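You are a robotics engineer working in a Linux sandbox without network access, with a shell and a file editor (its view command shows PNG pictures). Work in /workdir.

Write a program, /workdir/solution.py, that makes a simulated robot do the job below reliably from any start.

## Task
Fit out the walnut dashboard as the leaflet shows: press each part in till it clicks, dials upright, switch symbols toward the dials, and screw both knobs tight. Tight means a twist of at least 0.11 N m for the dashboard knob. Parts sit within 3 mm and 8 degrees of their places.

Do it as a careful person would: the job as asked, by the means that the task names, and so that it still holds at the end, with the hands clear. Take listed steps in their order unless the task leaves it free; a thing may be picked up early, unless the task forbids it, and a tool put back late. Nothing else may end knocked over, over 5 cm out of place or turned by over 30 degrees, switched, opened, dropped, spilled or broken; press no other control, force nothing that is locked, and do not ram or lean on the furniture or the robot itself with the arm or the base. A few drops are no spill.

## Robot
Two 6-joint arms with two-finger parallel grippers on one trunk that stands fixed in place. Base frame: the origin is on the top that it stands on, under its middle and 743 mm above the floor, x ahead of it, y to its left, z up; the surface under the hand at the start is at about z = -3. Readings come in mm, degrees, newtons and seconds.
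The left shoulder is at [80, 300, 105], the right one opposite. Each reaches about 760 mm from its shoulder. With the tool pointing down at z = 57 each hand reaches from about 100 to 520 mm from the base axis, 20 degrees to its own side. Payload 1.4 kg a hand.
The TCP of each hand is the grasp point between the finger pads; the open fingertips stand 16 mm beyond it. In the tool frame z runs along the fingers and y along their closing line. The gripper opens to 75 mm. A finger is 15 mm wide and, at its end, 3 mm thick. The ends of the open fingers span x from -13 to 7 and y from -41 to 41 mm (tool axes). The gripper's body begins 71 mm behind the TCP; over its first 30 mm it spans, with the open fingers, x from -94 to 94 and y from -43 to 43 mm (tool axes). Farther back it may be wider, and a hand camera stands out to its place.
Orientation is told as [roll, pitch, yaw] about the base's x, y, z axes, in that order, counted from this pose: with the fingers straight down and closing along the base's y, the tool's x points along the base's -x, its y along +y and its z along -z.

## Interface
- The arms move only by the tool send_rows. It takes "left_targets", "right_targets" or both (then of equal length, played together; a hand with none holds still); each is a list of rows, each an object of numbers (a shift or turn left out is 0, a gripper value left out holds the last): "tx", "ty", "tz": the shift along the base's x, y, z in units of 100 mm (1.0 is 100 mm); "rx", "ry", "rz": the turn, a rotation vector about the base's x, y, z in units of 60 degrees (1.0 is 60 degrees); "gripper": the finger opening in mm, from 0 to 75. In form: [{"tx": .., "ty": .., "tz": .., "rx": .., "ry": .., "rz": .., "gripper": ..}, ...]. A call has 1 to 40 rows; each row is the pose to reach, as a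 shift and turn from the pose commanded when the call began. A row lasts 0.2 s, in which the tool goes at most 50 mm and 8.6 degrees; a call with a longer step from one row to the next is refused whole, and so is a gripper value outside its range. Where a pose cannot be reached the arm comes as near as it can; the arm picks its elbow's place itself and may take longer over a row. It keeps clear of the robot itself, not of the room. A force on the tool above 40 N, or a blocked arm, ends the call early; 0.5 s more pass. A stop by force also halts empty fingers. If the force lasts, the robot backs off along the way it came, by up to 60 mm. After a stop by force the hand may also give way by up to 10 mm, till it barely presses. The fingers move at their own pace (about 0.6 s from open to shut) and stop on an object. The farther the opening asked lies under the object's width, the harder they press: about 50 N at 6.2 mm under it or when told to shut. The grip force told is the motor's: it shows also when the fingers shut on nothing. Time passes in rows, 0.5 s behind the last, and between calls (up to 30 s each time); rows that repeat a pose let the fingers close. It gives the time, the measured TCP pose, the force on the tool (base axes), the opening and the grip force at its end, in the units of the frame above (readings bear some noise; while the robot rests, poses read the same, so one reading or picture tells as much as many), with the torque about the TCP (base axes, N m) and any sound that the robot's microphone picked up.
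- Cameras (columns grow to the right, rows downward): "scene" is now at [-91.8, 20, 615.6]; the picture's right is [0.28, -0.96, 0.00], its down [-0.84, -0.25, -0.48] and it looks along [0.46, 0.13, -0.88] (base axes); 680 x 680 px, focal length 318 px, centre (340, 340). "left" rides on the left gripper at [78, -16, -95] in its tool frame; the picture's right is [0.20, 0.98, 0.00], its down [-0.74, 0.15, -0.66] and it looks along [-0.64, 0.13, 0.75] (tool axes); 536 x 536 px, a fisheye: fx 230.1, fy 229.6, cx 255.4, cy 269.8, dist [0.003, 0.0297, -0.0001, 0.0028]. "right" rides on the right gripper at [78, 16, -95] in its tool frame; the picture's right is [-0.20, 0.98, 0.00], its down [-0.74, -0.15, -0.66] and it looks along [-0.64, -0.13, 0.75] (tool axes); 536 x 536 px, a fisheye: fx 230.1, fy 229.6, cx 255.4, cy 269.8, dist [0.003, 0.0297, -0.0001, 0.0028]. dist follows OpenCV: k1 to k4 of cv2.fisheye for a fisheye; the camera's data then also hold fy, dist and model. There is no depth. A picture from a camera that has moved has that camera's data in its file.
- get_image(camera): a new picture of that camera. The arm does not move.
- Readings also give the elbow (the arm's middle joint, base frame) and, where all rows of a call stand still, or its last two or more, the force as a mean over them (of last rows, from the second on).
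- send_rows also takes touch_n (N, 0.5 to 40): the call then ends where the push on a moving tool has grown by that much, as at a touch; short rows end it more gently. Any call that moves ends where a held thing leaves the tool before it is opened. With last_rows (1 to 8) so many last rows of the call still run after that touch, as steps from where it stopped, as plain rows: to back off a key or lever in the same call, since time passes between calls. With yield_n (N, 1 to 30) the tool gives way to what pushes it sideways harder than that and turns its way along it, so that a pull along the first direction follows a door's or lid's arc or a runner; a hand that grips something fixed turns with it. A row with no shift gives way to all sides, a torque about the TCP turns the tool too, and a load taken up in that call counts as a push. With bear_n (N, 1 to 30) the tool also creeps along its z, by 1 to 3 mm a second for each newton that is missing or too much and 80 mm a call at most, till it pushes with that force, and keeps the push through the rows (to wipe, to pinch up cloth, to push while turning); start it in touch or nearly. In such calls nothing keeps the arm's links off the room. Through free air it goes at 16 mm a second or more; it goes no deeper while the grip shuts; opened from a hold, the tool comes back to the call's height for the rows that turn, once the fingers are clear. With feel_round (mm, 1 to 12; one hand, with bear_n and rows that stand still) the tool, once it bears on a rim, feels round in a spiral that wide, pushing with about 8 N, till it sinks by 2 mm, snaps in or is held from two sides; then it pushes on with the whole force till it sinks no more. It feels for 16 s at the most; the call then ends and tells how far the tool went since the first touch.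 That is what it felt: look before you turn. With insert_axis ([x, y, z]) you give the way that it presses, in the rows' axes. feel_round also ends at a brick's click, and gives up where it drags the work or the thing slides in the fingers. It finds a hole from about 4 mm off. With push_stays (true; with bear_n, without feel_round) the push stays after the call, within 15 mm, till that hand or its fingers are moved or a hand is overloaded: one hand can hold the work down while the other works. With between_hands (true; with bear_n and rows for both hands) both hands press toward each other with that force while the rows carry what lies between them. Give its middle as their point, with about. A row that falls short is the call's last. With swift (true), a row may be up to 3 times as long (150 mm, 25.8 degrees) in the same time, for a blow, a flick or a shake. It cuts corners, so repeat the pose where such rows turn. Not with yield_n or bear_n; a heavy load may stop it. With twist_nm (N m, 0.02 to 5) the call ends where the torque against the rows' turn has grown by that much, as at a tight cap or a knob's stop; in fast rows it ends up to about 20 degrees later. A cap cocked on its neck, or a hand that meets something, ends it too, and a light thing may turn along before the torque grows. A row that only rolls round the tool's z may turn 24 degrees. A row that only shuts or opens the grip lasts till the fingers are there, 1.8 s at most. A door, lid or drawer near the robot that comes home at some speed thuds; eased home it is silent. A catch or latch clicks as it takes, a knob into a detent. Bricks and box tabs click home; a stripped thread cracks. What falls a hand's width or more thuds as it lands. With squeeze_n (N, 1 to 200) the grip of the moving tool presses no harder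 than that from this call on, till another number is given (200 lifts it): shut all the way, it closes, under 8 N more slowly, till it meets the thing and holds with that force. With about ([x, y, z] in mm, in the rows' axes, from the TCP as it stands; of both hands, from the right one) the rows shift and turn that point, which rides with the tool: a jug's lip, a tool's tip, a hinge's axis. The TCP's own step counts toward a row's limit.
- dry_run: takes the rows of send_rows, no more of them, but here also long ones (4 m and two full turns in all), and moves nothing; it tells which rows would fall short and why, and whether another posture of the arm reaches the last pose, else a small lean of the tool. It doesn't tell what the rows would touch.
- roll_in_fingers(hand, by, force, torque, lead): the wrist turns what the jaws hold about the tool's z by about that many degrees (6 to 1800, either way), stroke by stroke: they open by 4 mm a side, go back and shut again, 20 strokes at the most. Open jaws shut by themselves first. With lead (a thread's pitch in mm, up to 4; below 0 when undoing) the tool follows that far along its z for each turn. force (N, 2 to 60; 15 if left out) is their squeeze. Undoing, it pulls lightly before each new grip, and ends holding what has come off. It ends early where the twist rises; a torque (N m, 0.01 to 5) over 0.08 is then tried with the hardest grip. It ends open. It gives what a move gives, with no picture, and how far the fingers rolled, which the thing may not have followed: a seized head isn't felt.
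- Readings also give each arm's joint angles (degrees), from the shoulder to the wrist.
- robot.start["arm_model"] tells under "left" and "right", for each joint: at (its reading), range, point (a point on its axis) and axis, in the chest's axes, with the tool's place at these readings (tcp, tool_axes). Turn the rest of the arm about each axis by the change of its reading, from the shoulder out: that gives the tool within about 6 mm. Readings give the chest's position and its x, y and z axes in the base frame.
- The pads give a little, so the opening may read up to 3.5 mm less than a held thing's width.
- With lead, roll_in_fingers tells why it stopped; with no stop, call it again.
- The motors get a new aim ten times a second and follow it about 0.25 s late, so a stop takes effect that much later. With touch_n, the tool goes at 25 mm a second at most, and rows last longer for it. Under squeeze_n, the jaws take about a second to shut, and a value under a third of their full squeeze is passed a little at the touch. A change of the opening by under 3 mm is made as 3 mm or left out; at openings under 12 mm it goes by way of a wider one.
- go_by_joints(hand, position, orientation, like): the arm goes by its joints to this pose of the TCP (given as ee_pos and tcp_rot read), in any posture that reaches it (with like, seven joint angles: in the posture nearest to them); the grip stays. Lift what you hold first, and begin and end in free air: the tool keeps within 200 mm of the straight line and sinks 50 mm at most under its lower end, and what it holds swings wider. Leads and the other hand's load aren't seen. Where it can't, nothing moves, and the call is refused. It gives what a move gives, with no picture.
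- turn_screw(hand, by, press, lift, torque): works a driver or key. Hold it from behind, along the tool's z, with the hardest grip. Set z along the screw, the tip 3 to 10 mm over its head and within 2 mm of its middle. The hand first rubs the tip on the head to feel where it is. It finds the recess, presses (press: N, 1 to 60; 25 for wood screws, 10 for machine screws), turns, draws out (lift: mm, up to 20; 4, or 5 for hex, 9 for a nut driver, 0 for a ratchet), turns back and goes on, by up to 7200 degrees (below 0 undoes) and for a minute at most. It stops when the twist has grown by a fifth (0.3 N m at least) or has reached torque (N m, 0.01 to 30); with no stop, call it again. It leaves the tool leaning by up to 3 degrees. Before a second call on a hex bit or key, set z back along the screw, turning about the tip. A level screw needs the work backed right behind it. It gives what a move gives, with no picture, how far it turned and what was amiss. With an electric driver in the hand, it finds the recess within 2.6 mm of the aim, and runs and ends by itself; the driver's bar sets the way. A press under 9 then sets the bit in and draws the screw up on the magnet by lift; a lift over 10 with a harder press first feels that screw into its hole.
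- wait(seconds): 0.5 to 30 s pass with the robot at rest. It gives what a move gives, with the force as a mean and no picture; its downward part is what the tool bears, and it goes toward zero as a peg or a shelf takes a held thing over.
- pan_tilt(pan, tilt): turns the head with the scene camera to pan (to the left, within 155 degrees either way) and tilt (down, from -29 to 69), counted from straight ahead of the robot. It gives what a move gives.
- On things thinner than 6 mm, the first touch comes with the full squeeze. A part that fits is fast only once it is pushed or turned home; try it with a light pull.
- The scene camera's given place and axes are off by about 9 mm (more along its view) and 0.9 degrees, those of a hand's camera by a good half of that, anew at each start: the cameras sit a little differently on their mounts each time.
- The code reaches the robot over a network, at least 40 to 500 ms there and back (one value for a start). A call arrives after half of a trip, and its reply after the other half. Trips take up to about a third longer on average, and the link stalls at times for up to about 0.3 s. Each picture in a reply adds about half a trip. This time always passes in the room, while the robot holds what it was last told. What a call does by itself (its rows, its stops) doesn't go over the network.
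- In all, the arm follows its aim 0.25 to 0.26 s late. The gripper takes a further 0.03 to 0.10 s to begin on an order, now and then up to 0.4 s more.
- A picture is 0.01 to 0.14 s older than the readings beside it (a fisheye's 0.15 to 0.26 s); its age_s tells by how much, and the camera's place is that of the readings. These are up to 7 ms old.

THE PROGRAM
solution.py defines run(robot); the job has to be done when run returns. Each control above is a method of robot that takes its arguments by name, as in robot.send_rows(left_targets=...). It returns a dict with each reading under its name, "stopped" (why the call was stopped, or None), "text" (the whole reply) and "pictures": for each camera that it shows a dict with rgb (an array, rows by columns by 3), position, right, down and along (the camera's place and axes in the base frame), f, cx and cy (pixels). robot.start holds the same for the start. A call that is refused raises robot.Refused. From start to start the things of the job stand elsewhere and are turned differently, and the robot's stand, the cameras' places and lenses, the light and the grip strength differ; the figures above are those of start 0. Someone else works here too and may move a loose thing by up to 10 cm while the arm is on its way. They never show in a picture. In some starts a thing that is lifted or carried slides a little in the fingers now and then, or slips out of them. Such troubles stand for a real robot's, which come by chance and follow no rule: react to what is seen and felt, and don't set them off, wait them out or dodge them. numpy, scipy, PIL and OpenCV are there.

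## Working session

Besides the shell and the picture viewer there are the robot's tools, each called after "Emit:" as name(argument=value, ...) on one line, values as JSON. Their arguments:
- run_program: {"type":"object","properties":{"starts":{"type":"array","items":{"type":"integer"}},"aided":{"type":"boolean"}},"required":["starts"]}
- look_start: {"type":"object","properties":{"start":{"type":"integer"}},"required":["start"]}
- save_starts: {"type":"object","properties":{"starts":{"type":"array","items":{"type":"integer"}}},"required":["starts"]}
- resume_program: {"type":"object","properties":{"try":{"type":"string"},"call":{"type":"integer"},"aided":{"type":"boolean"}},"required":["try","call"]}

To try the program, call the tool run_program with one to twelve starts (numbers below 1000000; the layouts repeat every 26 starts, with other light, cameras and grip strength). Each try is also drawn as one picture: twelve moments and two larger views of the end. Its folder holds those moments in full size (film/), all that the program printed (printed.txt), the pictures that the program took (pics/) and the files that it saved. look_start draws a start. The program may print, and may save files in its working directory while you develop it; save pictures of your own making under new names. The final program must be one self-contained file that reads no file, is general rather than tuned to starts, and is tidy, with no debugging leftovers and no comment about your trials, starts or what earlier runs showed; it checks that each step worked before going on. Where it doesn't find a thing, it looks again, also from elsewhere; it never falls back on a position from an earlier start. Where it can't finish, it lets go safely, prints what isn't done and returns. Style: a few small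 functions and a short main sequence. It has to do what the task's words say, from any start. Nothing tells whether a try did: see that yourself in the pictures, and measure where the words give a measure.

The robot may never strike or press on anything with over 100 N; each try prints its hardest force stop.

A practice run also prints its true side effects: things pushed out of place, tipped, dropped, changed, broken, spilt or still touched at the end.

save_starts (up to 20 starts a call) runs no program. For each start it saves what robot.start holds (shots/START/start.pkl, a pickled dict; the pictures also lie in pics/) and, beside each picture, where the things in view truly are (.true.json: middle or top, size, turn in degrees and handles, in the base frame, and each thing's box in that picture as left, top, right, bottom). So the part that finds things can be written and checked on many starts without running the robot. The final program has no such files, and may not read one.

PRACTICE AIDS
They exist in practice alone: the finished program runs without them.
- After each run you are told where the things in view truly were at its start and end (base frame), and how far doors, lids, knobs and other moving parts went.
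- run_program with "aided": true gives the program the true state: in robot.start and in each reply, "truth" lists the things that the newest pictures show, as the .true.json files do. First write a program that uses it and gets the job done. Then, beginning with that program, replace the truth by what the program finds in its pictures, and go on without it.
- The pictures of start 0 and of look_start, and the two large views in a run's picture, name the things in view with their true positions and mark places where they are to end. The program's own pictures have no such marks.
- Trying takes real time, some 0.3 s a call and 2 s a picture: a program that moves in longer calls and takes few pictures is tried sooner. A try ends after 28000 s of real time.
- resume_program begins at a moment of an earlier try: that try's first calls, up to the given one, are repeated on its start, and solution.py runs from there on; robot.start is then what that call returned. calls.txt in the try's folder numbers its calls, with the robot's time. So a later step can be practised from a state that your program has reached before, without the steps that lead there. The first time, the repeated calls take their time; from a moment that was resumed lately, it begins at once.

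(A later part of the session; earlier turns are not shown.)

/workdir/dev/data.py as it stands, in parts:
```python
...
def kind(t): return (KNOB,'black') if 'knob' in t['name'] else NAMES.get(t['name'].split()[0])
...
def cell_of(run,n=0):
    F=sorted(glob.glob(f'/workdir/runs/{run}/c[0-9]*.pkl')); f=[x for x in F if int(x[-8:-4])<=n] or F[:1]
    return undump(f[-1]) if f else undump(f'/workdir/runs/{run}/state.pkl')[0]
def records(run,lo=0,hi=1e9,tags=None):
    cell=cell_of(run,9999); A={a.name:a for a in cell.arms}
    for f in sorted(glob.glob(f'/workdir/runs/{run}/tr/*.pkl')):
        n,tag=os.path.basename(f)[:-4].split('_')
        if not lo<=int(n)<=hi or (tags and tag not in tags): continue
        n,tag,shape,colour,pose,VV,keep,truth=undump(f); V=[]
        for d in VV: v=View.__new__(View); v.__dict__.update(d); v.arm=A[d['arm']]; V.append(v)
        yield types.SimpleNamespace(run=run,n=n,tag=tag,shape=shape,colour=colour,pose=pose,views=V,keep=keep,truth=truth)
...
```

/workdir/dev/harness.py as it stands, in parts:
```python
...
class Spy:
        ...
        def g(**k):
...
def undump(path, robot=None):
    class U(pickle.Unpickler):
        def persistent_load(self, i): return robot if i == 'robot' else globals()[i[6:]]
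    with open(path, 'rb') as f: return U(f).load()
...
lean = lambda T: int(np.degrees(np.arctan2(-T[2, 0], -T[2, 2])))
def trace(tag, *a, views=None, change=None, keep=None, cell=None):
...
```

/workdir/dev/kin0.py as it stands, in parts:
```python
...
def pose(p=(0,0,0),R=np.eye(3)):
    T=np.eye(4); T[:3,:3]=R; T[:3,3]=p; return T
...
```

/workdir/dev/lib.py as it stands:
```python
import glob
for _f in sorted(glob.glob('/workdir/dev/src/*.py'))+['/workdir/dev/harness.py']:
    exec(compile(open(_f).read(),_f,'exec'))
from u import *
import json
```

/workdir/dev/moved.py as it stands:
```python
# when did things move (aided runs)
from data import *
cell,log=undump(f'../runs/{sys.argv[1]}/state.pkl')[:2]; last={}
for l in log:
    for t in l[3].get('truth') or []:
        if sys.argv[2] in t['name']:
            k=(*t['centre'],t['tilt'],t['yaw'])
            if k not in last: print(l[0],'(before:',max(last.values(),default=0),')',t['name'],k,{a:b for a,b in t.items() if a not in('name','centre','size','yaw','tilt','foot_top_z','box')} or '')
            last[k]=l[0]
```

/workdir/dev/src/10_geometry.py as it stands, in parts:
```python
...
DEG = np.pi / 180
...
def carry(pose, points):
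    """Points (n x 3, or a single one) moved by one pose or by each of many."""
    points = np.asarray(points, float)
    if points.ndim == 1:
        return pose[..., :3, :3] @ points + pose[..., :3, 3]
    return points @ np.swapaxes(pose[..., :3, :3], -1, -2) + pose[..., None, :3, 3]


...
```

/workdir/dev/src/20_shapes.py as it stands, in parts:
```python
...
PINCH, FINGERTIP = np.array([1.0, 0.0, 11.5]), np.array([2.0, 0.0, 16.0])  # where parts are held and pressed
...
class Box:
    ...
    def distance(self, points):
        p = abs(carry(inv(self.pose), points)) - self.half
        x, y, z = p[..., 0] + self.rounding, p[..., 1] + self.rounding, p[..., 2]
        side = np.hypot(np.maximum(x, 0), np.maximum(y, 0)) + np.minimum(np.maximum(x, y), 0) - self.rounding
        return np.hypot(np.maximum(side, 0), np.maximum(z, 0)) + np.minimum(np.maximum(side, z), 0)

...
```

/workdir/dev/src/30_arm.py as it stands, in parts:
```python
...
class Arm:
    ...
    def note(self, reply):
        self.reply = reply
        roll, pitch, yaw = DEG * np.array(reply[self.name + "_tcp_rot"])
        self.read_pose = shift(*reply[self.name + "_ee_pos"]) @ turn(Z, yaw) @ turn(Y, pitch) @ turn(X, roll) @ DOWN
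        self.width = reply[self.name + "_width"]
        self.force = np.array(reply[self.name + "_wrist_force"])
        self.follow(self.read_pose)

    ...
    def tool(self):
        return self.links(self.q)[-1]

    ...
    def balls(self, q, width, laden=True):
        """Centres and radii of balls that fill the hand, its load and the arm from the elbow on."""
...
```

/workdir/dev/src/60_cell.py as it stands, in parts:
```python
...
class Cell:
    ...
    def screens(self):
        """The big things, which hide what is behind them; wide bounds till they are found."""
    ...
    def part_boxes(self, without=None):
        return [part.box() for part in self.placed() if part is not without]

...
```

```bash
cd /workdir/dev; cat > t56.py <<'E'
from data import *
for run,name,lo,hi in(('022_start31','fuel',212,275),('022_start36','water',150,222)):
    cell,log=undump(f'/workdir/runs/{run}/state.pkl'); a=cell.arms[0]; R={r.n:r for r in records(run,lo,hi)}
    for n,nm,k,r in log[lo:hi]:
        if nm!='get_image': a.note(r)
        for t in r.get('truth') or []:
            if name in t['name'] and nm=='get_image':
                T=a.tool(); print(n,t['centre'],{k:v for k,v in t.items() if k not in('name','centre','box','size')},'tool yaw',round(np.arctan2(T[1,1],T[0,1])/DEG,1),'est',n in R and round(np.arctan2(*R[n].pose[1::-1,0])/DEG,1))
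E
python t56.py 2>&1 | tail -40; cat show.py; python show.py 022_start34:574-880:inspect:lamp
```

```text
215 [417.0, 265.0, 15.0] {'yaw': 86.0, 'tilt': 0, 'foot_top_z': [-7.0, 37.0]} tool yaw 175.2 est -0.3
218 [417.0, 265.0, 15.0] {'yaw': 86.0, 'tilt': 0, 'foot_top_z': [-7.0, 37.0]} tool yaw 176.1 est 86.2
221 [417.0, 265.0, 15.0] {'yaw': 86.0, 'tilt': 0, 'foot_top_z': [-7.0, 37.0]} tool yaw 175.9 est 86.2
231 [372.0, -101.0, 94.0] {'yaw': -94.0, 'tilt': 0, 'foot_top_z': [72.0, 116.0]} tool yaw -3.0 est False
232 [372.0, -101.0, 94.0] {'yaw': -94.0, 'tilt': 0, 'foot_top_z': [72.0, 116.0]} tool yaw -3.0 est False
233 [372.0, -101.0, 94.0] {'yaw': -94.0, 'tilt': 0, 'foot_top_z': [72.0, 116.0]} tool yaw -3.0 est -93.1
235 [372.0, -102.0, 93.0] {'yaw': -94.0, 'tilt': 0, 'foot_top_z': [71.0, 115.0]} tool yaw -3.1 est False
236 [372.0, -102.0, 93.0] {'yaw': -94.0, 'tilt': 0, 'foot_top_z': [71.0, 115.0]} tool yaw -3.1 est -93.1
245 [372.0, -102.0, 76.0] {'yaw': -90.0, 'tilt': 1, 'foot_top_z': [53.0, 98.0]} tool yaw -2.9 est False
246 [372.0, -102.0, 76.0] {'yaw': -90.0, 'tilt': 1, 'foot_top_z': [53.0, 98.0]} tool yaw -2.9 est -92.8
264 [372.0, -102.0, 53.0] {'yaw': -89.0, 'tilt': 0, 'foot_top_z': [31.0, 75.0]} tool yaw 113.8 est -2.1
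267 [372.0, -102.0, 53.0] {'yaw': -89.0, 'tilt': 0, 'foot_top_z': [31.0, 75.0]} tool yaw 79.6 est 79.6
270 [372.0, -102.0, 53.0] {'yaw': -89.0, 'tilt': 0, 'foot_top_z': [31.0, 75.0]} tool yaw 79.4 est 79.6
153 [515.0, 124.0, 13.0] {'yaw': -123.0, 'tilt': 0, 'foot_top_z': [-9.0, 35.0]} tool yaw 137.9 est -0.7
156 [515.0, 124.0, 13.0] {'yaw': -123.0, 'tilt': 0, 'foot_top_z': [-9.0, 35.0]} tool yaw 12.0 est -123.0
159 [515.0, 124.0, 13.0] {'yaw': -123.0, 'tilt': 0, 'foot_top_z': [-9.0, 35.0]} tool yaw 11.9 est -123.0
167 [394.0, -152.0, 89.0] {'yaw': -78.0, 'tilt': 3, 'foot_top_z': [65.0, 113.0]} tool yaw 50.8 est False
168 [394.0, -152.0, 89.0] {'yaw': -78.0, 'tilt': 3, 'foot_top_z': [65.0, 113.0]} tool yaw 50.8 est False
169 [394.0, -152.0, 89.0] {'yaw': -78.0, 'tilt': 3, 'foot_top_z': [65.0, 113.0]} tool yaw 50.8 est -84.3
176 [397.0, -152.0, 92.0] {'yaw': -78.0, 'tilt': 0, 'foot_top_z': [70.0, 114.0]} tool yaw 51.1 est False
177 [397.0, -152.0, 92.0] {'yaw': -78.0, 'tilt': 0, 'foot_top_z': [70.0, 114.0]} tool yaw 51.1 est -84.0
190 [396.0, -152.0, 76.0] {'yaw': -78.0, 'tilt': 0, 'foot_top_z': [54.0, 98.0]} tool yaw 50.9 est False
191 [396.0, -152.0, 76.0] {'yaw': -78.0, 'tilt': 0, 'foot_top_z': [54.0, 98.0]} tool yaw 50.9 est -84.0
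213 [396.0, -152.0, 51.0] {'yaw': -78.0, 'tilt': 0, 'foot_top_z': [29.0, 73.0]} tool yaw 147.9 est 0.7
217 [396.0, -152.0, 51.0] {'yaw': -78.0, 'tilt': 0, 'foot_top_z': [29.0, 73.0]} tool yaw 116.8 est -67.4
219 [396.0, -152.0, 51.0] {'yaw': -78.0, 'tilt': 0, 'foot_top_z': [29.0, 73.0]} tool yaw 116.8 est -67.4
# show.py run:lo-hi[:tags[:shapes]] ...
from data import *
o=[];lab=[]
for spec in sys.argv[1:]:
    s=spec.split(':')+['']*3; lo,hi=(list(map(int,s[1].split('-')))*2)[:2] if s[1] else (0,1e9)
    for r in records(s[0],lo,hi,s[2] and s[2].split(',')):
        if r.pose is None or (s[3] and r.shape.name not in s[3]): continue
        for v in (r.views if r.tag=='hold' else r.views[-1:]): o.append((v,r.shape,r.pose)); lab.append(f'{s[0][9:]}:{r.n} {r.tag}')
sheet([draw(*x,200 if len(o)>18 else 300) for x in o[:63]],9 if len(o)>18 else 6,labels=lab)
```

View /workdir/v/a.png

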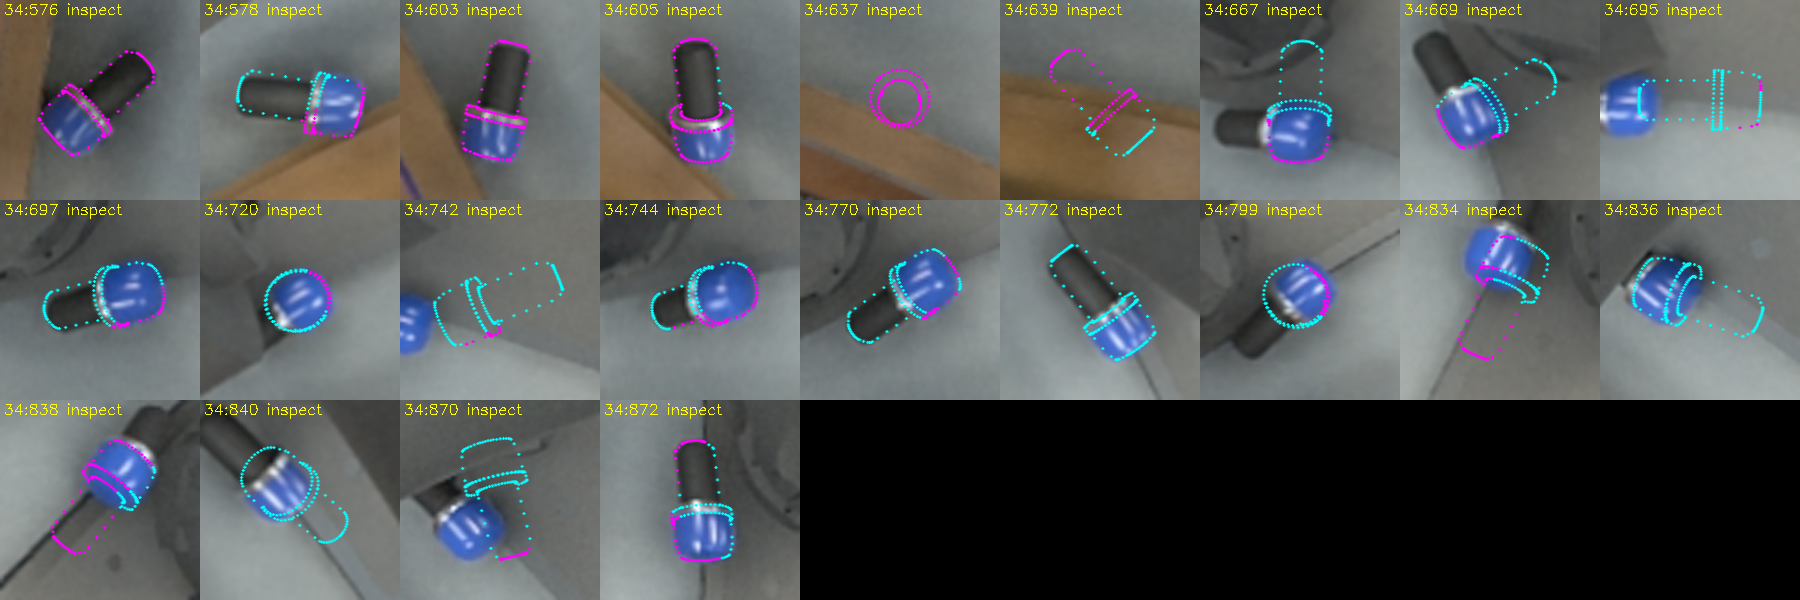

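```bash
cd /workdir/dev; python moved.py 022_start34 "blue warn" | tail -20; python moved.py 022_start34 "cigar" | tail -32 | cut -c1-150; awk '/==== red lamp/,/==== blue lamp/' ../runs/022_start31/trace.txt | grep -v register | cut -c1-200
```

```text
1 (before: 0 ) blue warning lamp (163.0, -310.0, 6.0, 90, -135.0) 
623 (before: 622 ) blue warning lamp (106.0, -274.0, 5.0, 79, -171.0) 
767 (before: 766 ) blue warning lamp (106.0, -274.0, 5.0, 79, -172.0) 
800 (before: 799 ) blue warning lamp (105.0, -274.0, 5.0, 79, -173.0) 
807 (before: 806 ) blue warning lamp (105.0, -274.0, 5.0, 79, -174.0) 
808 (before: 807 ) blue warning lamp (105.0, -274.0, 5.0, 79, -175.0) 
809 (before: 808 ) blue warning lamp (104.0, -274.0, 5.0, 79, -178.0) 
1317 (before: 1316 ) blue warning lamp (105.0, -274.0, 5.0, 79, -179.0) 
819 (before: 818 ) cigar lighter (128.0, -268.0, 37.0, 20, -5.0) 
820 (before: 819 ) cigar lighter (127.0, -241.0, 37.0, 19, 1.0) 
821 (before: 820 ) cigar lighter (134.0, -238.0, 69.0, 19, 1.0) 
823 (before: 822 ) cigar lighter (145.0, -12.0, 53.0, 1, 64.0) 
824 (before: 823 ) cigar lighter (147.0, -12.0, 25.0, 0, 64.0) 
825 (before: 824 ) cigar lighter (148.0, -13.0, 22.0, 0, 64.0) 
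826 (before: 825 ) cigar lighter (148.0, -13.0, 19.0, 0, 64.0) 
827 (before: 826 ) cigar lighter (148.0, -13.0, 17.0, 0, 64.0) 
829 (before: 828 ) cigar lighter (147.0, -13.0, 17.0, 0, 64.0) 
1447 (before: 1446 ) cigar lighter (147.0, -15.0, 49.0, 0, 64.0) 
1448 (before: 1447 ) cigar lighter (225.0, -377.0, 114.0, 1, -32.0) 
1449 (before: 1448 ) cigar lighter (225.0, -379.0, 99.0, 1, -33.0) 
1454 (before: 1453 ) cigar lighter (225.0, -380.0, 95.0, 1, -33.0) 
1456 (before: 1455 ) cigar lighter (226.0, -380.0, 95.0, 1, -33.0) 
1459 (before: 1458 ) cigar lighter (226.0, -380.0, 92.0, 1, -33.0) 
1460 (before: 1459 ) cigar lighter (227.0, -379.0, 92.0, 1, -33.0) 
1461 (before: 1460 ) cigar lighter (226.0, -378.0, 91.0, 1, -33.0) 
1465 (before: 1464 ) cigar lighter (226.0, -379.0, 92.0, 1, -33.0) 
1466 (before: 1465 ) cigar lighter (225.0, -379.0, 90.0, 1, -33.0) 
1467 (before: 1466 ) cigar lighter (226.0, -379.0, 89.0, 1, -33.0) 
1468 (before: 1467 ) cigar lighter (226.0, -379.0, 85.0, 1, -33.0) 
1469 (before: 1468 ) cigar lighter (226.0, -379.0, 83.0, 1, -33.0) 
1470 (before: 1469 ) cigar lighter (226.0, -379.0, 80.0, 1, -33.0) 
1471 (before: 1470 ) cigar lighter (226.0, -379.0, 79.0, 1, -33.0) 
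1474 (before: 1473 ) cigar lighter (226.0, -379.0, 75.0, 1, -33.0) 
1475 (before: 1474 ) cigar lighter (226.0, -379.0, 73.0, 1, -33.0) 
1476 (before: 1475 ) cigar lighter (226.0, -379.0, 71.0, 1, -33.0) 
1477 (before: 1476 ) cigar lighter (226.0, -379.0, 68.0, 1, -33.0) 
1478 (before: 1477 ) cigar lighter (226.0, -379.0, 67.0, 1, -33.0) 
1479 (before: 1478 ) cigar lighter (226.0, -379.0, 65.0, 0, -33.0) 
1486 (before: 1485 ) cigar lighter (226.0, -379.0, 64.0, 0, -33.0) 
1487 (before: 1486 ) cigar lighter (226.0, -379.0, 63.0, 0, -33.0) 
636 ==== red lamp
638 inspect red lamp 0.72 [397.4 -581.7 1.8] tilt 79
640 inspect red lamp 0.73 [397.5 -581.7 1.8] tilt 79
640 plan red lamp right 4.70 18.00 5 5 [81. -60.1 1.8] tilt 79
643 before red lamp 0.64 [397.8 -578.8 1.5] tilt 79 moved [0.2 2.9 -0.3] [-0. 0. 0.3]
645 before red lamp 0.67 [397.8 -578.4 1.5] tilt 79 moved [0.3 3.2 -0.4] [-0. 0. 0.3]
649 grip red lamp [-0.3 -0.5 1. ] 17.60 18.00
658 put red lamp -1.47 [-0.1 -0.5 -1.3]
662 inspect red lamp 0.74 [77.3 -56.9 1.8] tilt 79
664 inspect red lamp 0.71 [77.4 -56.7 1.8] tilt 79
664 plan red lamp right 1.70 18.00 -18 60 [316.4 -57.1 61.1] tilt 0
669 before red lamp 0.88 [77.4 -57.7 1.8] tilt 79 moved [0. -1. -0.] [0. -0. 0.4]
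671 before red lamp 0.88 [77.2 -57.7 1.8] tilt 79 moved [-0.2 -1. -0. ] [0. -0. 0.4]
674 grip red lamp [0.5 0.6 -0.3] 17.60 18.00
677 watch 267 0.89 [-46.7 217.2 125.2] 0.84
681 hold red lamp 0.92 [314.7 -58.1 89.6] tilt 12 moved [0.4 0.1 1.9] [-0. 12.1 0. ]
685 hold red lamp 0.92 [317.5 -56.9 88.6] tilt 3 moved [-0.1 -0.2 1. ] [0. 3.2 -0. ]
692 peck red lamp 0 [0.2 -0.1 -0.6] -2.04 [0.4 -0.2 -2.9]
695 hold red lamp 1.00 [315.8 -57.5 89.1] tilt 1 moved [1.7 -0. -0.8] [0. -1.4 -0. ]
703 hold red lamp 0.93 [316.9 -56.8 92.5] tilt 4 moved [-2.1 0.2 0.7] [-0. 4.1 0. ]
710 peck red lamp 1 [0.1 -0.2 0.3] -1.04 [-0.7 0.2 -1.6]
713 hold red lamp 0.98 [315.5 -56.9 91.4] tilt 0 moved [0.7 -0. -0.1] [0. -0.5 -0. ]
716 hold red lamp 1.00 [316. -57.6 88.5] tilt 2 moved [1.4 -0.2 -0.7] [0. -1.7 -0. ]
728 peck red lamp 2 [0.1 -0.1 -0.5] -3.07 [0.6 -1.2 -3.2]
731 hold red lamp 0.95 [316.4 -55.4 93.5] tilt 6 moved [-1.4 0.2 0.8] [-0. 6.1 -0. ]
735 hold red lamp 0.86 [316.7 -57.9 88.1] tilt 5 moved [0. -0.1 1.5] [0. 4.8 -0. ]
747 peck red lamp 3 [0.5 0.3 0.7] -1.87 [-0.7 -1.2 -0.5]
750 hold red lamp 0.91 [315.1 -58. 90.2] tilt 2 moved [1.6 -0.1 -0.9] [0. -2.5 -0. ]
753 hold red lamp 0.83 [317.8 -56.3 90.1] tilt 4 moved [-2.1 0.2 1.3] [-0. 3.5 0. ]
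764 peck red lamp 4 [0.4 1. 2.2] 1.40 [-1. -2.4 0.6]
767 hold red lamp 1.00 [316.1 -58.2 90. ] tilt 8 moved [2.1 -0.2 -2.3] [0. -8.1 -0. ]
770 hold red lamp 0.83 [315.1 -56. 88.3] tilt 6 moved [-0.6 0. 1.9] [0. 5.6 -0. ]
780 peck red lamp 5 [0. 0.1 -0.7] -4.28 [0.2 -0.8 -3.4]
783 hold red lamp 1.00 [313.3 -57.7 91.6] tilt 14 moved [0.5 0.1 -3.6] [-0. -14.1 0. ]
786 hold red lamp 0.89 [318. -56. 87.5] tilt 5 moved [0.4 -0.2 1.4] [0. 4.8 -0. ]
795 peck red lamp 6 [0.3 -0.1 0.4] -1.90 [0.1 -1.2 -3.1]
798 hold red lamp 0.92 [318.9 -55.8 90.5] tilt 14 moved [-0.5 0.1 3.3] [0. 13.8 -0. ]
804 hold red lamp 0.83 [313.4 -58.5 87. ] tilt 3 moved [1.9 -0. -1.1] [0. -2.7 -0. ]
817 peck red lamp 7 [-0. -0.1 0.1] -1.12 [-1.2 -2.4 -1.6]
818 SETBACK red lamp it does not go in
828 put red lamp -2.78 [0.2 -1. -2.6]
832 inspect red lamp 0.72 [208.7 -563.6 1.8] tilt 79
834 inspect red lamp 0.71 [208.3 -564.4 1.8] tilt 79
834 plan red lamp right 4.85 18.00 1 1 [33.7 -102.7 1.8] tilt 79
837 before red lamp 0.89 [208.3 -564.8 1.6] tilt 79 moved [-0. -0.4 -0.2] [-0. -0. 0.1]
839 before red lamp 0.86 [208.2 -564.8 1.6] tilt 79 moved [-0.1 -0.5 -0.2] [-0. -0. 0.1]
846 grip red lamp [0.3 0.5 0.5] 17.60 18.00
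854 put red lamp -0.40 [0.2 0.3 -0.2]
858 inspect red lamp 0.68 [33.4 -103.2 1.8] tilt 79
860 inspect red lamp 0.68 [33.3 -103.5 1.8] tilt 79
860 plan red lamp right 1.45 18.00 -34 44 [316.4 -57.1 61.1] tilt 0
863 before red lamp 0.93 [32.4 -104.4 1.7] tilt 79 moved [-1. -0.9 -0.1] [0. -0. 0.]
866 before red lamp 0.85 [32.2 -104.4 1.7] tilt 79 moved [-1.2 -1. -0.1] [0. -0. 0.]
868 grip red lamp [-0.2 0.3 -0.3] 17.40 18.00
872 watch 313 1.06 [-236.5 -20.9 107.8] 0.90
876 hold red lamp 1.00 [316.3 -59.9 93. ] tilt 7 moved [1.5 0.2 -3.3] [0. -7.4 -0. ]
879 hold red lamp 0.96 [315.9 -57.3 88.9] tilt 1 moved [0. -0.1 0.4] [0. 1.4 -0. ]
894 peck red lamp 0 [-0.7 0.1 0.7] -9.00 [-0.1 -0.6 -8.8]
896 hold red lamp 0.90 [316.2 -56.3 73.6] tilt 2 moved [-0.6 -0. 0.9] [0. -1.9 0. ]
896 dipped 0.72 0.01 -8.97
900 sink red lamp 10 10 8.54
909 ! send_rows None heard: snap
909 press red lamp right 0.63 1 [0.7 -0. -2. ] 14.36 [0.2 2. 8.7]
910 ==== blue lamp
```

```bash
cd /workdir/dev; cat > t57.py <<'E'
from data import *
run,name,lo,hi,arm=sys.argv[1],sys.argv[2],int(sys.argv[3]),int(sys.argv[4]),int(sys.argv[5])
cell,log=undump(f'/workdir/runs/{run}/state.pkl'); a=cell.arms[arm]; c=cell_of(run,lo); B=c.part_boxes()
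for n,nm,k,r in log:
    if not lo<=n<=hi: continue
    if nm!='get_image': a.note(r)
    else: continue
    for t in r.get('truth') or []:
        if name in t['name']:
            T=a.tool(); cs,rs=a.balls(a.q,a.width,False); g=np.array([b.distance(cs)-rs for b in B+c.screens()[:1]]); i,j=np.unravel_index(g.argmin(),g.shape)
            print(n,t['centre'],t['tilt'],t['foot_top_z'],'pinch',carry(T,PINCH).round(1),'lean',lean(T),'F',a.force,'gap',g.min().round(1),i,j,(a.q/DEG).round())
E
python t57.py 022_start31 "red warn" 674 735 1 2>&1 | tail -50; python show.py 022_start31:674-735:hold
```

```text
674 [77.0, -57.0, 2.0] 90 [-11.0, 15.0] pinch [ 81.5 -50.    2.6] lean -18 F [-0.3 -0.5  0. ] gap 67.9 18 30 [ 78.  29. 100.  72.  -5.   8.]
675 [79.0, -49.0, 35.0] 90 [22.0, 49.0] pinch [ 82.1 -42.6  36. ] lean -19 F [-0.3  0.6 -0.3] gap 71.1 18 30 [78. 28. 94. 80. -6.  8.]
676 [303.0, -64.0, 101.0] 11 [81.0, 121.0] pinch [304.4 -60.6 109.9] lean 60 F [-0.5  0.1  0.6] gap 39.0 18 15 [ 52. -22. 143.   4.  20.  12.]
677 [314.0, -61.0, 90.0] 11 [70.0, 110.0] pinch [315.5 -57.7  99.3] lean 59 F [-1.2 -0.4  1.3] gap 28.4 18 0 [ 51. -18. 143.   1.  20.  12.]
678 [314.0, -61.0, 90.0] 11 [70.0, 110.0] pinch [315.5 -57.7  99.3] lean 59 F [ 0.2 -0.5  0.9] gap 28.4 18 0 [ 51. -18. 143.   1.  20.  12.]
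682 [317.0, -61.0, 89.0] 1 [71.0, 106.0] pinch [317.1 -58.   98.1] lean 71 F [0.4 0.6 0.3] gap 19.9 18 45 [ 53. -19. 155. -23.  24.   8.]
683 [317.0, -60.0, 89.0] 1 [71.0, 106.0] pinch [316.5 -57.6  97.9] lean 71 F [-0.8 -0.5  0.9] gap 20.4 18 45 [ 53. -19. 155. -23.  24.   8.]
686 [315.0, -60.0, 86.0] 4 [67.0, 105.0] pinch [314.4 -58.2  95.4] lean 75 F [-0.2 -0.6  0.8] gap 19.9 18 45 [ 54. -19. 159. -32.  25.   7.]
687 [315.0, -60.0, 86.0] 4 [68.0, 105.0] pinch [314.6 -57.9  95.9] lean 75 F [0.4 0.  1.2] gap 19.6 18 45 [ 54. -19. 159. -32.  26.   7.]
688 [315.0, -60.0, 84.0] 5 [65.0, 103.0] pinch [314.5 -57.4  93.4] lean 75 F [0.1 0.2 1.1] gap 19.6 18 45 [ 54. -18. 160. -33.  25.   7.]
689 [315.0, -60.0, 80.0] 4 [62.0, 99.0] pinch [314. -58.  90.] lean 75 F [-0.1  0.6  0.5] gap 19.3 18 15 [ 54. -17. 160. -34.  25.   7.]
690 [315.0, -60.0, 80.0] 5 [61.0, 99.0] pinch [314.5 -58.   89.4] lean 76 F [-2.2 -2.7  3.7] gap 18.7 18 15 [ 54. -17. 161. -36.  25.   7.]
691 [316.0, -60.0, 81.0] 1 [63.0, 99.0] pinch [316.2 -57.4  90.2] lean 76 F [-2.3 -1.9  3.8] gap 17.6 18 45 [ 54. -16. 161. -37.  26.   7.]
692 [315.0, -60.0, 80.0] 1 [62.0, 98.0] pinch [315.  -58.3  89.4] lean 75 F [ 1.5  2.1 -1.4] gap 18.7 18 15 [ 54. -17. 161. -36.  26.   7.]
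693 [315.0, -60.0, 90.0] 1 [72.0, 108.0] pinch [315.4 -58.1  99.8] lean 75 F [ 0.1  0.6 -0.4] gap 19.1 18 45 [ 54. -19. 158. -30.  26.   7.]
696 [314.0, -59.0, 90.0] 1 [72.0, 108.0] pinch [313.9 -56.4  99.9] lean 73 F [-0.8  0.  -0.3] gap 21.4 18 45 [ 54. -20. 157. -26.  25.   7.]
697 [316.0, -59.0, 92.0] 1 [74.0, 110.0] pinch [316.  -56.2 101.2] lean 74 F [ 0.   0.6 -0.3] gap 19.4 18 45 [ 54. -19. 157. -27.  25.   7.]
698 [316.0, -59.0, 92.0] 1 [74.0, 110.0] pinch [316.1 -56.3 101.2] lean 74 F [-0.9 -0.3  0.1] gap 19.3 18 45 [ 54. -19. 157. -27.  25.   7.]
699 [317.0, -60.0, 91.0] 1 [73.0, 109.0] pinch [317.  -57.5 100.7] lean 74 F [-1.   0.1  0.4] gap 18.5 18 45 [ 53. -20. 157. -27.  25.   7.]
700 [316.0, -60.0, 91.0] 1 [73.0, 109.0] pinch [316.9 -58.1 100.7] lean 74 F [1.1 1.1 0.1] gap 18.6 18 45 [ 53. -20. 157. -27.  25.   7.]
701 [316.0, -60.0, 92.0] 1 [74.0, 110.0] pinch [316.2 -57.8 101.4] lean 74 F [ 0.8  0.1 -0.6] gap 19.2 18 45 [ 53. -20. 157. -27.  25.   7.]
704 [316.0, -60.0, 84.0] 3 [66.0, 103.0] pinch [315.1 -58.3  94.1] lean 77 F [0.3 0.3 0.7] gap 17.5 18 45 [ 54. -17. 161. -38.  26.   6.]
705 [316.0, -60.0, 85.0] 3 [66.0, 103.0] pinch [314.9 -57.8  94.5] lean 78 F [ 0.  -0.1  1.1] gap 16.9 18 45 [ 54. -17. 162. -39.  26.   6.]
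706 [316.0, -60.0, 81.0] 3 [63.0, 100.0] pinch [314.8 -57.7  90.8] lean 78 F [0.9 0.2 0.5] gap 16.9 18 45 [ 54. -16. 162. -41.  26.   6.]
707 [316.0, -60.0, 81.0] 4 [63.0, 100.0] pinch [315.5 -57.9  90.7] lean 78 F [-0.4 -0.8  2.3] gap 16.1 18 45 [ 54. -15. 163. -42.  26.   6.]
708 [316.0, -60.0, 81.0] 3 [63.0, 100.0] pinch [315.4 -57.8  90.6] lean 78 F [-0.6 -1.8  2. ] gap 15.9 18 45 [ 54. -15. 163. -43.  26.   6.]
709 [317.0, -60.0, 81.0] 2 [63.0, 99.0] pinch [316.  -57.8  90.7] lean 79 F [-0.2 -2.4  4. ] gap 15.0 18 45 [ 55. -14. 164. -46.  27.   6.]
710 [315.0, -61.0, 80.0] 2 [62.0, 99.0] pinch [314.1 -57.9  90.1] lean 78 F [ 3.   2.  -1.7] gap 17.3 18 45 [ 54. -15. 163. -42.  26.   5.]
711 [315.0, -61.0, 91.0] 2 [73.0, 109.0] pinch [314.2 -58.  101. ] lean 77 F [-0.4  0.2 -1.3] gap 17.8 18 45 [ 54. -19. 161. -36.  26.   5.]
714 [316.0, -60.0, 90.0] 1 [72.0, 108.0] pinch [314.9 -57.7  99.3] lean 77 F [-0.3  0.3 -0.6] gap 17.3 18 45 [ 54. -18. 161. -36.  26.   6.]
717 [316.0, -57.0, 87.0] 1 [69.0, 105.0] pinch [315.7 -55.   96.5] lean 75 F [-0.8 -0.9 -0.1] gap 18.5 18 45 [ 54. -17. 159. -33.  26.   7.]
718 [317.0, -57.0, 87.0] 1 [69.0, 105.0] pinch [316.6 -54.4  96.8] lean 76 F [0.2 1.1 1.1] gap 17.3 18 45 [ 54. -17. 159. -33.  25.   7.]
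719 [317.0, -59.0, 85.0] 1 [67.0, 103.0] pinch [316.6 -56.5  94.8] lean 75 F [ 0.7 -0.5 -0.4] gap 17.7 18 45 [ 54. -17. 159. -33.  26.   7.]
720 [318.0, -58.0, 88.0] 1 [70.0, 106.0] pinch [316.8 -55.9  97.4] lean 75 F [ 0.1  0.6 -0.2] gap 17.1 18 45 [ 54. -18. 159. -33.  26.   6.]
721 [318.0, -58.0, 89.0] 1 [71.0, 107.0] pinch [317.1 -55.6  98.1] lean 76 F [-0.1  0.2  0.1] gap 16.7 18 45 [ 54. -18. 159. -33.  26.   6.]
722 [317.0, -59.0, 88.0] 1 [70.0, 105.0] pinch [316.4 -56.5  97.1] lean 76 F [ 1.4 -0.3  0.1] gap 17.4 18 45 [ 54. -18. 159. -33.  26.   6.]
723 [317.0, -59.0, 86.0] 1 [68.0, 104.0] pinch [316.9 -56.2  95.5] lean 76 F [0.1 0.1 0.3] gap 16.9 18 45 [ 54. -17. 159. -34.  25.   6.]
724 [317.0, -60.0, 82.0] 1 [64.0, 100.0] pinch [316.4 -57.3  91.6] lean 76 F [-1.2 -0.3  0.5] gap 17.4 18 45 [ 54. -17. 160. -35.  26.   6.]
725 [317.0, -59.0, 81.0] 1 [63.0, 99.0] pinch [316.3 -57.   90.2] lean 76 F [-2.3 -1.7  1.7] gap 17.1 18 45 [ 54. -16. 161. -37.  25.   6.]
726 [317.0, -59.0, 81.0] 2 [63.0, 99.0] pinch [316.8 -57.   90.3] lean 76 F [-3.5 -2.8  0.4] gap 16.5 18 45 [ 54. -16. 161. -38.  25.   6.]
727 [318.0, -59.0, 81.0] 6 [62.0, 100.0] pinch [318.  -56.3  90.5] lean 77 F [-2.1 -2.9  3.1] gap 15.0 18 45 [ 54. -15. 161. -39.  26.   6.]
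728 [317.0, -60.0, 81.0] 6 [62.0, 100.0] pinch [316.9 -57.9  90.4] lean 76 F [ 0.6  0.6 -0.9] gap 16.7 18 45 [ 54. -16. 160. -36.  26.   6.]
729 [316.0, -58.0, 93.0] 7 [74.0, 112.0] pinch [317.3 -56.3 102.3] lean 75 F [-0.9  0.2 -1.6] gap 16.7 18 45 [ 54. -19. 158. -30.  26.   6.]
732 [317.0, -59.0, 91.0] 1 [73.0, 109.0] pinch [316.2 -57.4 100.7] lean 82 F [0.3 0.6 0.6] gap 11.7 18 45 [ 55. -15. 165. -49.  27.   4.]
733 [316.0, -61.0, 88.0] 1 [70.0, 106.0] pinch [315.2 -58.8  97.9] lean 81 F [1.  0.2 0.4] gap 13.0 18 45 [ 55. -15. 165. -48.  27.   4.]
```

View /workdir/v/a.png

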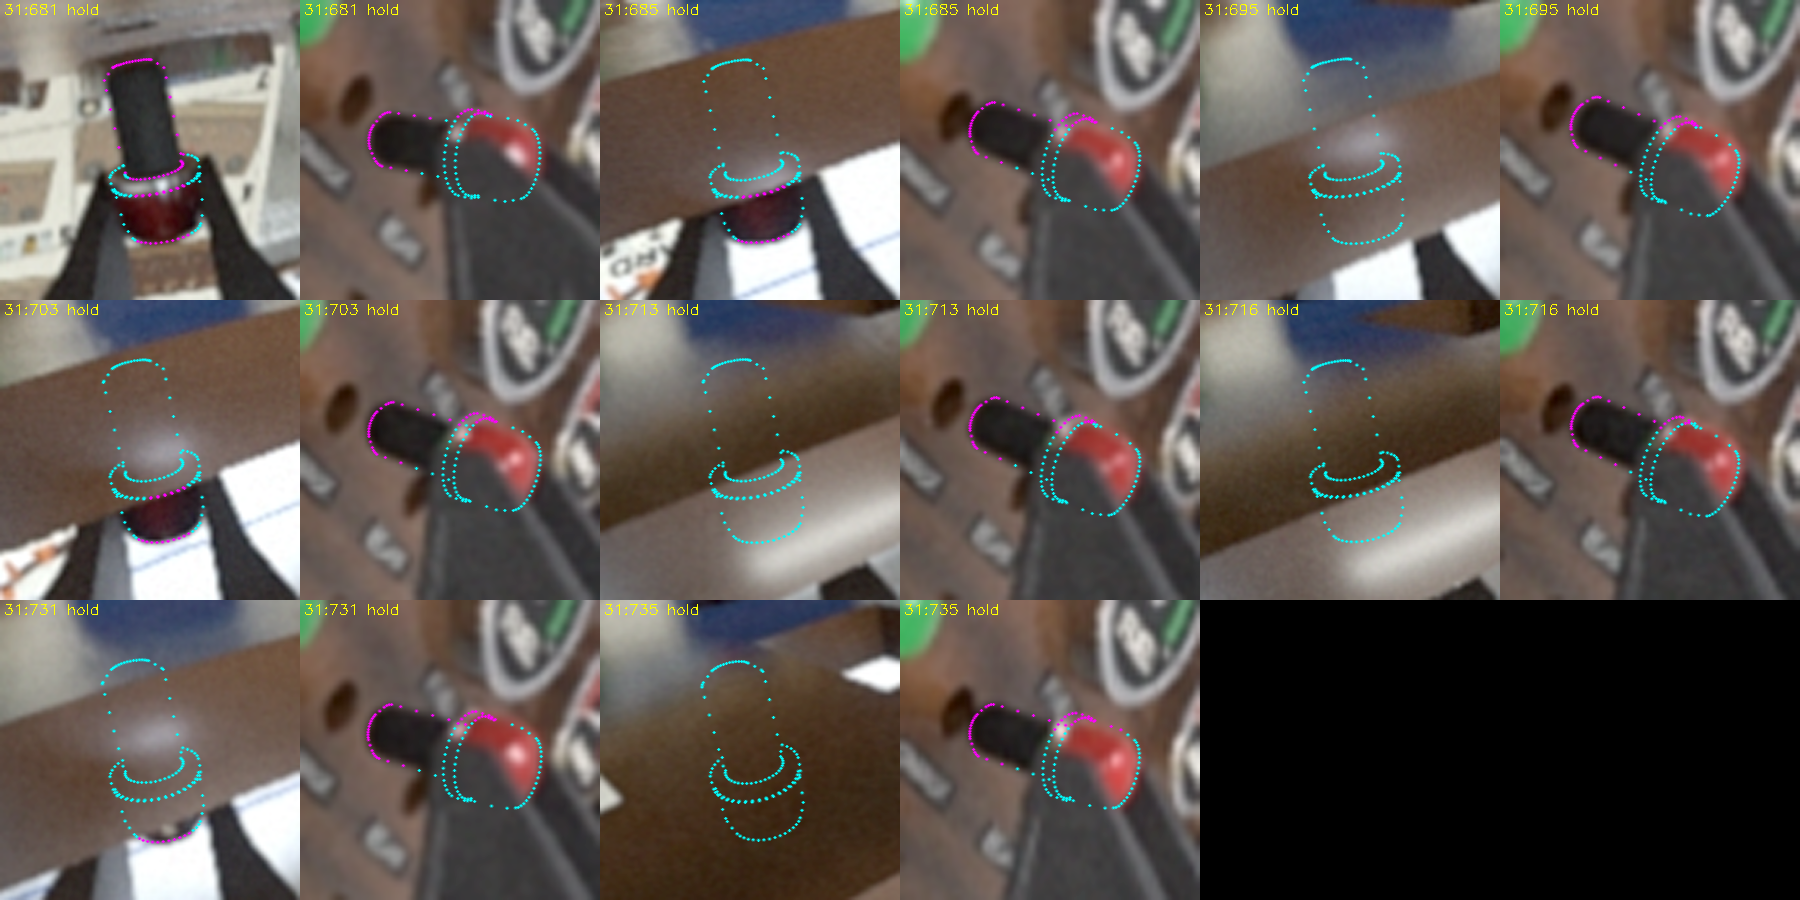

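```bash
cd /workdir/dev; cat > t58.py <<'E'
import glob,re,collections,sys
D=collections.defaultdict(list); S=collections.defaultdict(list)
for f in sorted(sum([glob.glob(f'/workdir/runs/{p}_*/trace.txt') for p in sys.argv[1:]],[])):
    cur=None; put=None
    for l in open(f):
        w=l.split()
        if w[1]=='plan':
            cur=[w[3],int(w[8]),0]; put=(w[3],int(w[-1]))
        if w[1]=='peck' and cur:
            if cur[2]==0: D[cur[0],cur[1]//8*8].append(cur)
            cur[2]+=1; put=None
        if w[1]=='before' or w[1]=='====': pass
        if w[1]=='put' and put: put=put+(1,)
        if w[1]=='inspect' and put and len(put)==3: S[put[:2]].append(int(w[-1]) if float(w[4])>.35 else -1); put=None
for k in sorted(D): print(k,len(D[k]),dict(sorted(collections.Counter(c[2] for c in D[k]).items())))
for k in sorted(S): print(k,dict(collections.Counter(S[k])))
E
python t58.py 016 022; cat > t59.py <<'E'
from data import *
import collections
D=collections.defaultdict(list)
for f in sorted(glob.glob('/workdir/runs/022_*/')):
    cell,log=undump(f+'state.pkl')
    for l in open(f+'trace.txt'):
        w=l.split()
        if w[1]=='sink':
            n=int(w[0]); z=lambda n:[t['centre'][2] for t in log[n-1][3].get('truth',[]) if kind(t) and kind(t)[0].name==w[3] and kind(t)[1]==w[2]]
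            try: D[w[3]].append((int(z(n)[0]-z(n+22)[0]),int(z(n+3)[0]-z(n+22)[0])))
            except Exception: pass
for k in D: print(k,D[k])
E
python t59.py
```

```text
('dial', -24) 1 {1: 1}
('dial', -8) 5 {1: 5}
('dial', 0) 8 {1: 8}
('dial', 8) 14 {1: 14}
('dial', 16) 15 {1: 14, 2: 1}
('dial', 24) 7 {1: 7}
('dial', 32) 4 {1: 2, 2: 2}
('dial', 40) 2 {1: 1, 10: 1}
('knob', 0) 8 {1: 7, 2: 1}
('knob', 8) 11 {1: 9, 2: 1, 4: 1}
('knob', 16) 5 {1: 5}
('knob', 24) 2 {1: 1, 8: 1}
('lamp', -48) 1 {7: 1}
('lamp', 0) 1 {1: 1}
('lamp', 40) 11 {1: 11}
('lamp', 48) 7 {1: 6, 2: 1}
('lamp', 56) 22 {1: 17, 2: 3, 6: 1, 8: 1}
('lighter', 0) 7 {1: 7}
('lighter', 8) 5 {1: 5}
('lighter', 16) 1 {1: 1}
('switch', -16) 3 {1: 3}
('switch', -8) 7 {1: 6, 5: 1}
('switch', 0) 30 {1: 27, 2: 2, 3: 1}
('switch', 8) 22 {1: 21, 2: 1}
('switch', 16) 6 {1: 5, 2: 1}
('vent', 0) 2 {1: 2}
('vent', 8) 10 {1: 10}
('vent', 16) 11 {1: 11}
('vent', 24) 3 {1: 3}
('vent', 40) 2 {1: 1, 2: 1}
('dial', 0) {0: 11}
('knob', 0) {0: 5}
('lamp', 0) {0: 1}
('lamp', 79) {79: 20, 90: 4}
('lamp', 90) {79: 6, 90: 2}
('lighter', 0) {0: 15, 90: 1, -1: 4, 79: 1}
('lighter', 83) {83: 4}
('switch', 0) {0: 71}
('switch', 84) {84: 41}
('vent', 0) {0: 4}
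dial [(2, 1), (5, 1), (23, 1), (5, 1), (6, 2), (4, 2), (4, 2), (4, 2), (4, 2), (4, 2), (3, 2), (6, 2), (5, 1), (4, 1), (6, 1), (4, 1), (2, 1), (5, 1), (2, 1), (4, 1), (3, 1), (3, 1), (4, 1), (4, 1)]
vent [(4, 1), (0, 0), (4, 2), (0, 0), (5, 2), (0, 0), (0, 0), (4, 1), (0, 0), (3, 1), (1, 1), (0, 0)]
lamp [(3, 1), (11, 1), (5, 1), (3, 1), (10, 1), (3, 1), (3, 1), (13, 1), (10, 1), (12, 1), (11, 1), (12, 1), (2, 1), (12, 1), (12, 1), (11, 1), (9, 1)]
switch [(4, 1), (4, 1), (4, 1), (3, 1), (3, 1), (3, 1), (4, 1), (2, 1), (2, 1), (2, 1), (2, 1), (2, 1), (3, 1), (2, 1), (1, 1), (4, 2), (2, 2), (3, 2), (3, 2), (2, 2), (5, 2), (4, 2), (2, 2), (3, 2), (17, 2), (2, 1), (3, 1), (2, 1), (2, 1), (1, 1)]
lighter [(4, 1), (4, 2), (4, 2), (5, 1), (3, 1), (3, 1)]
```

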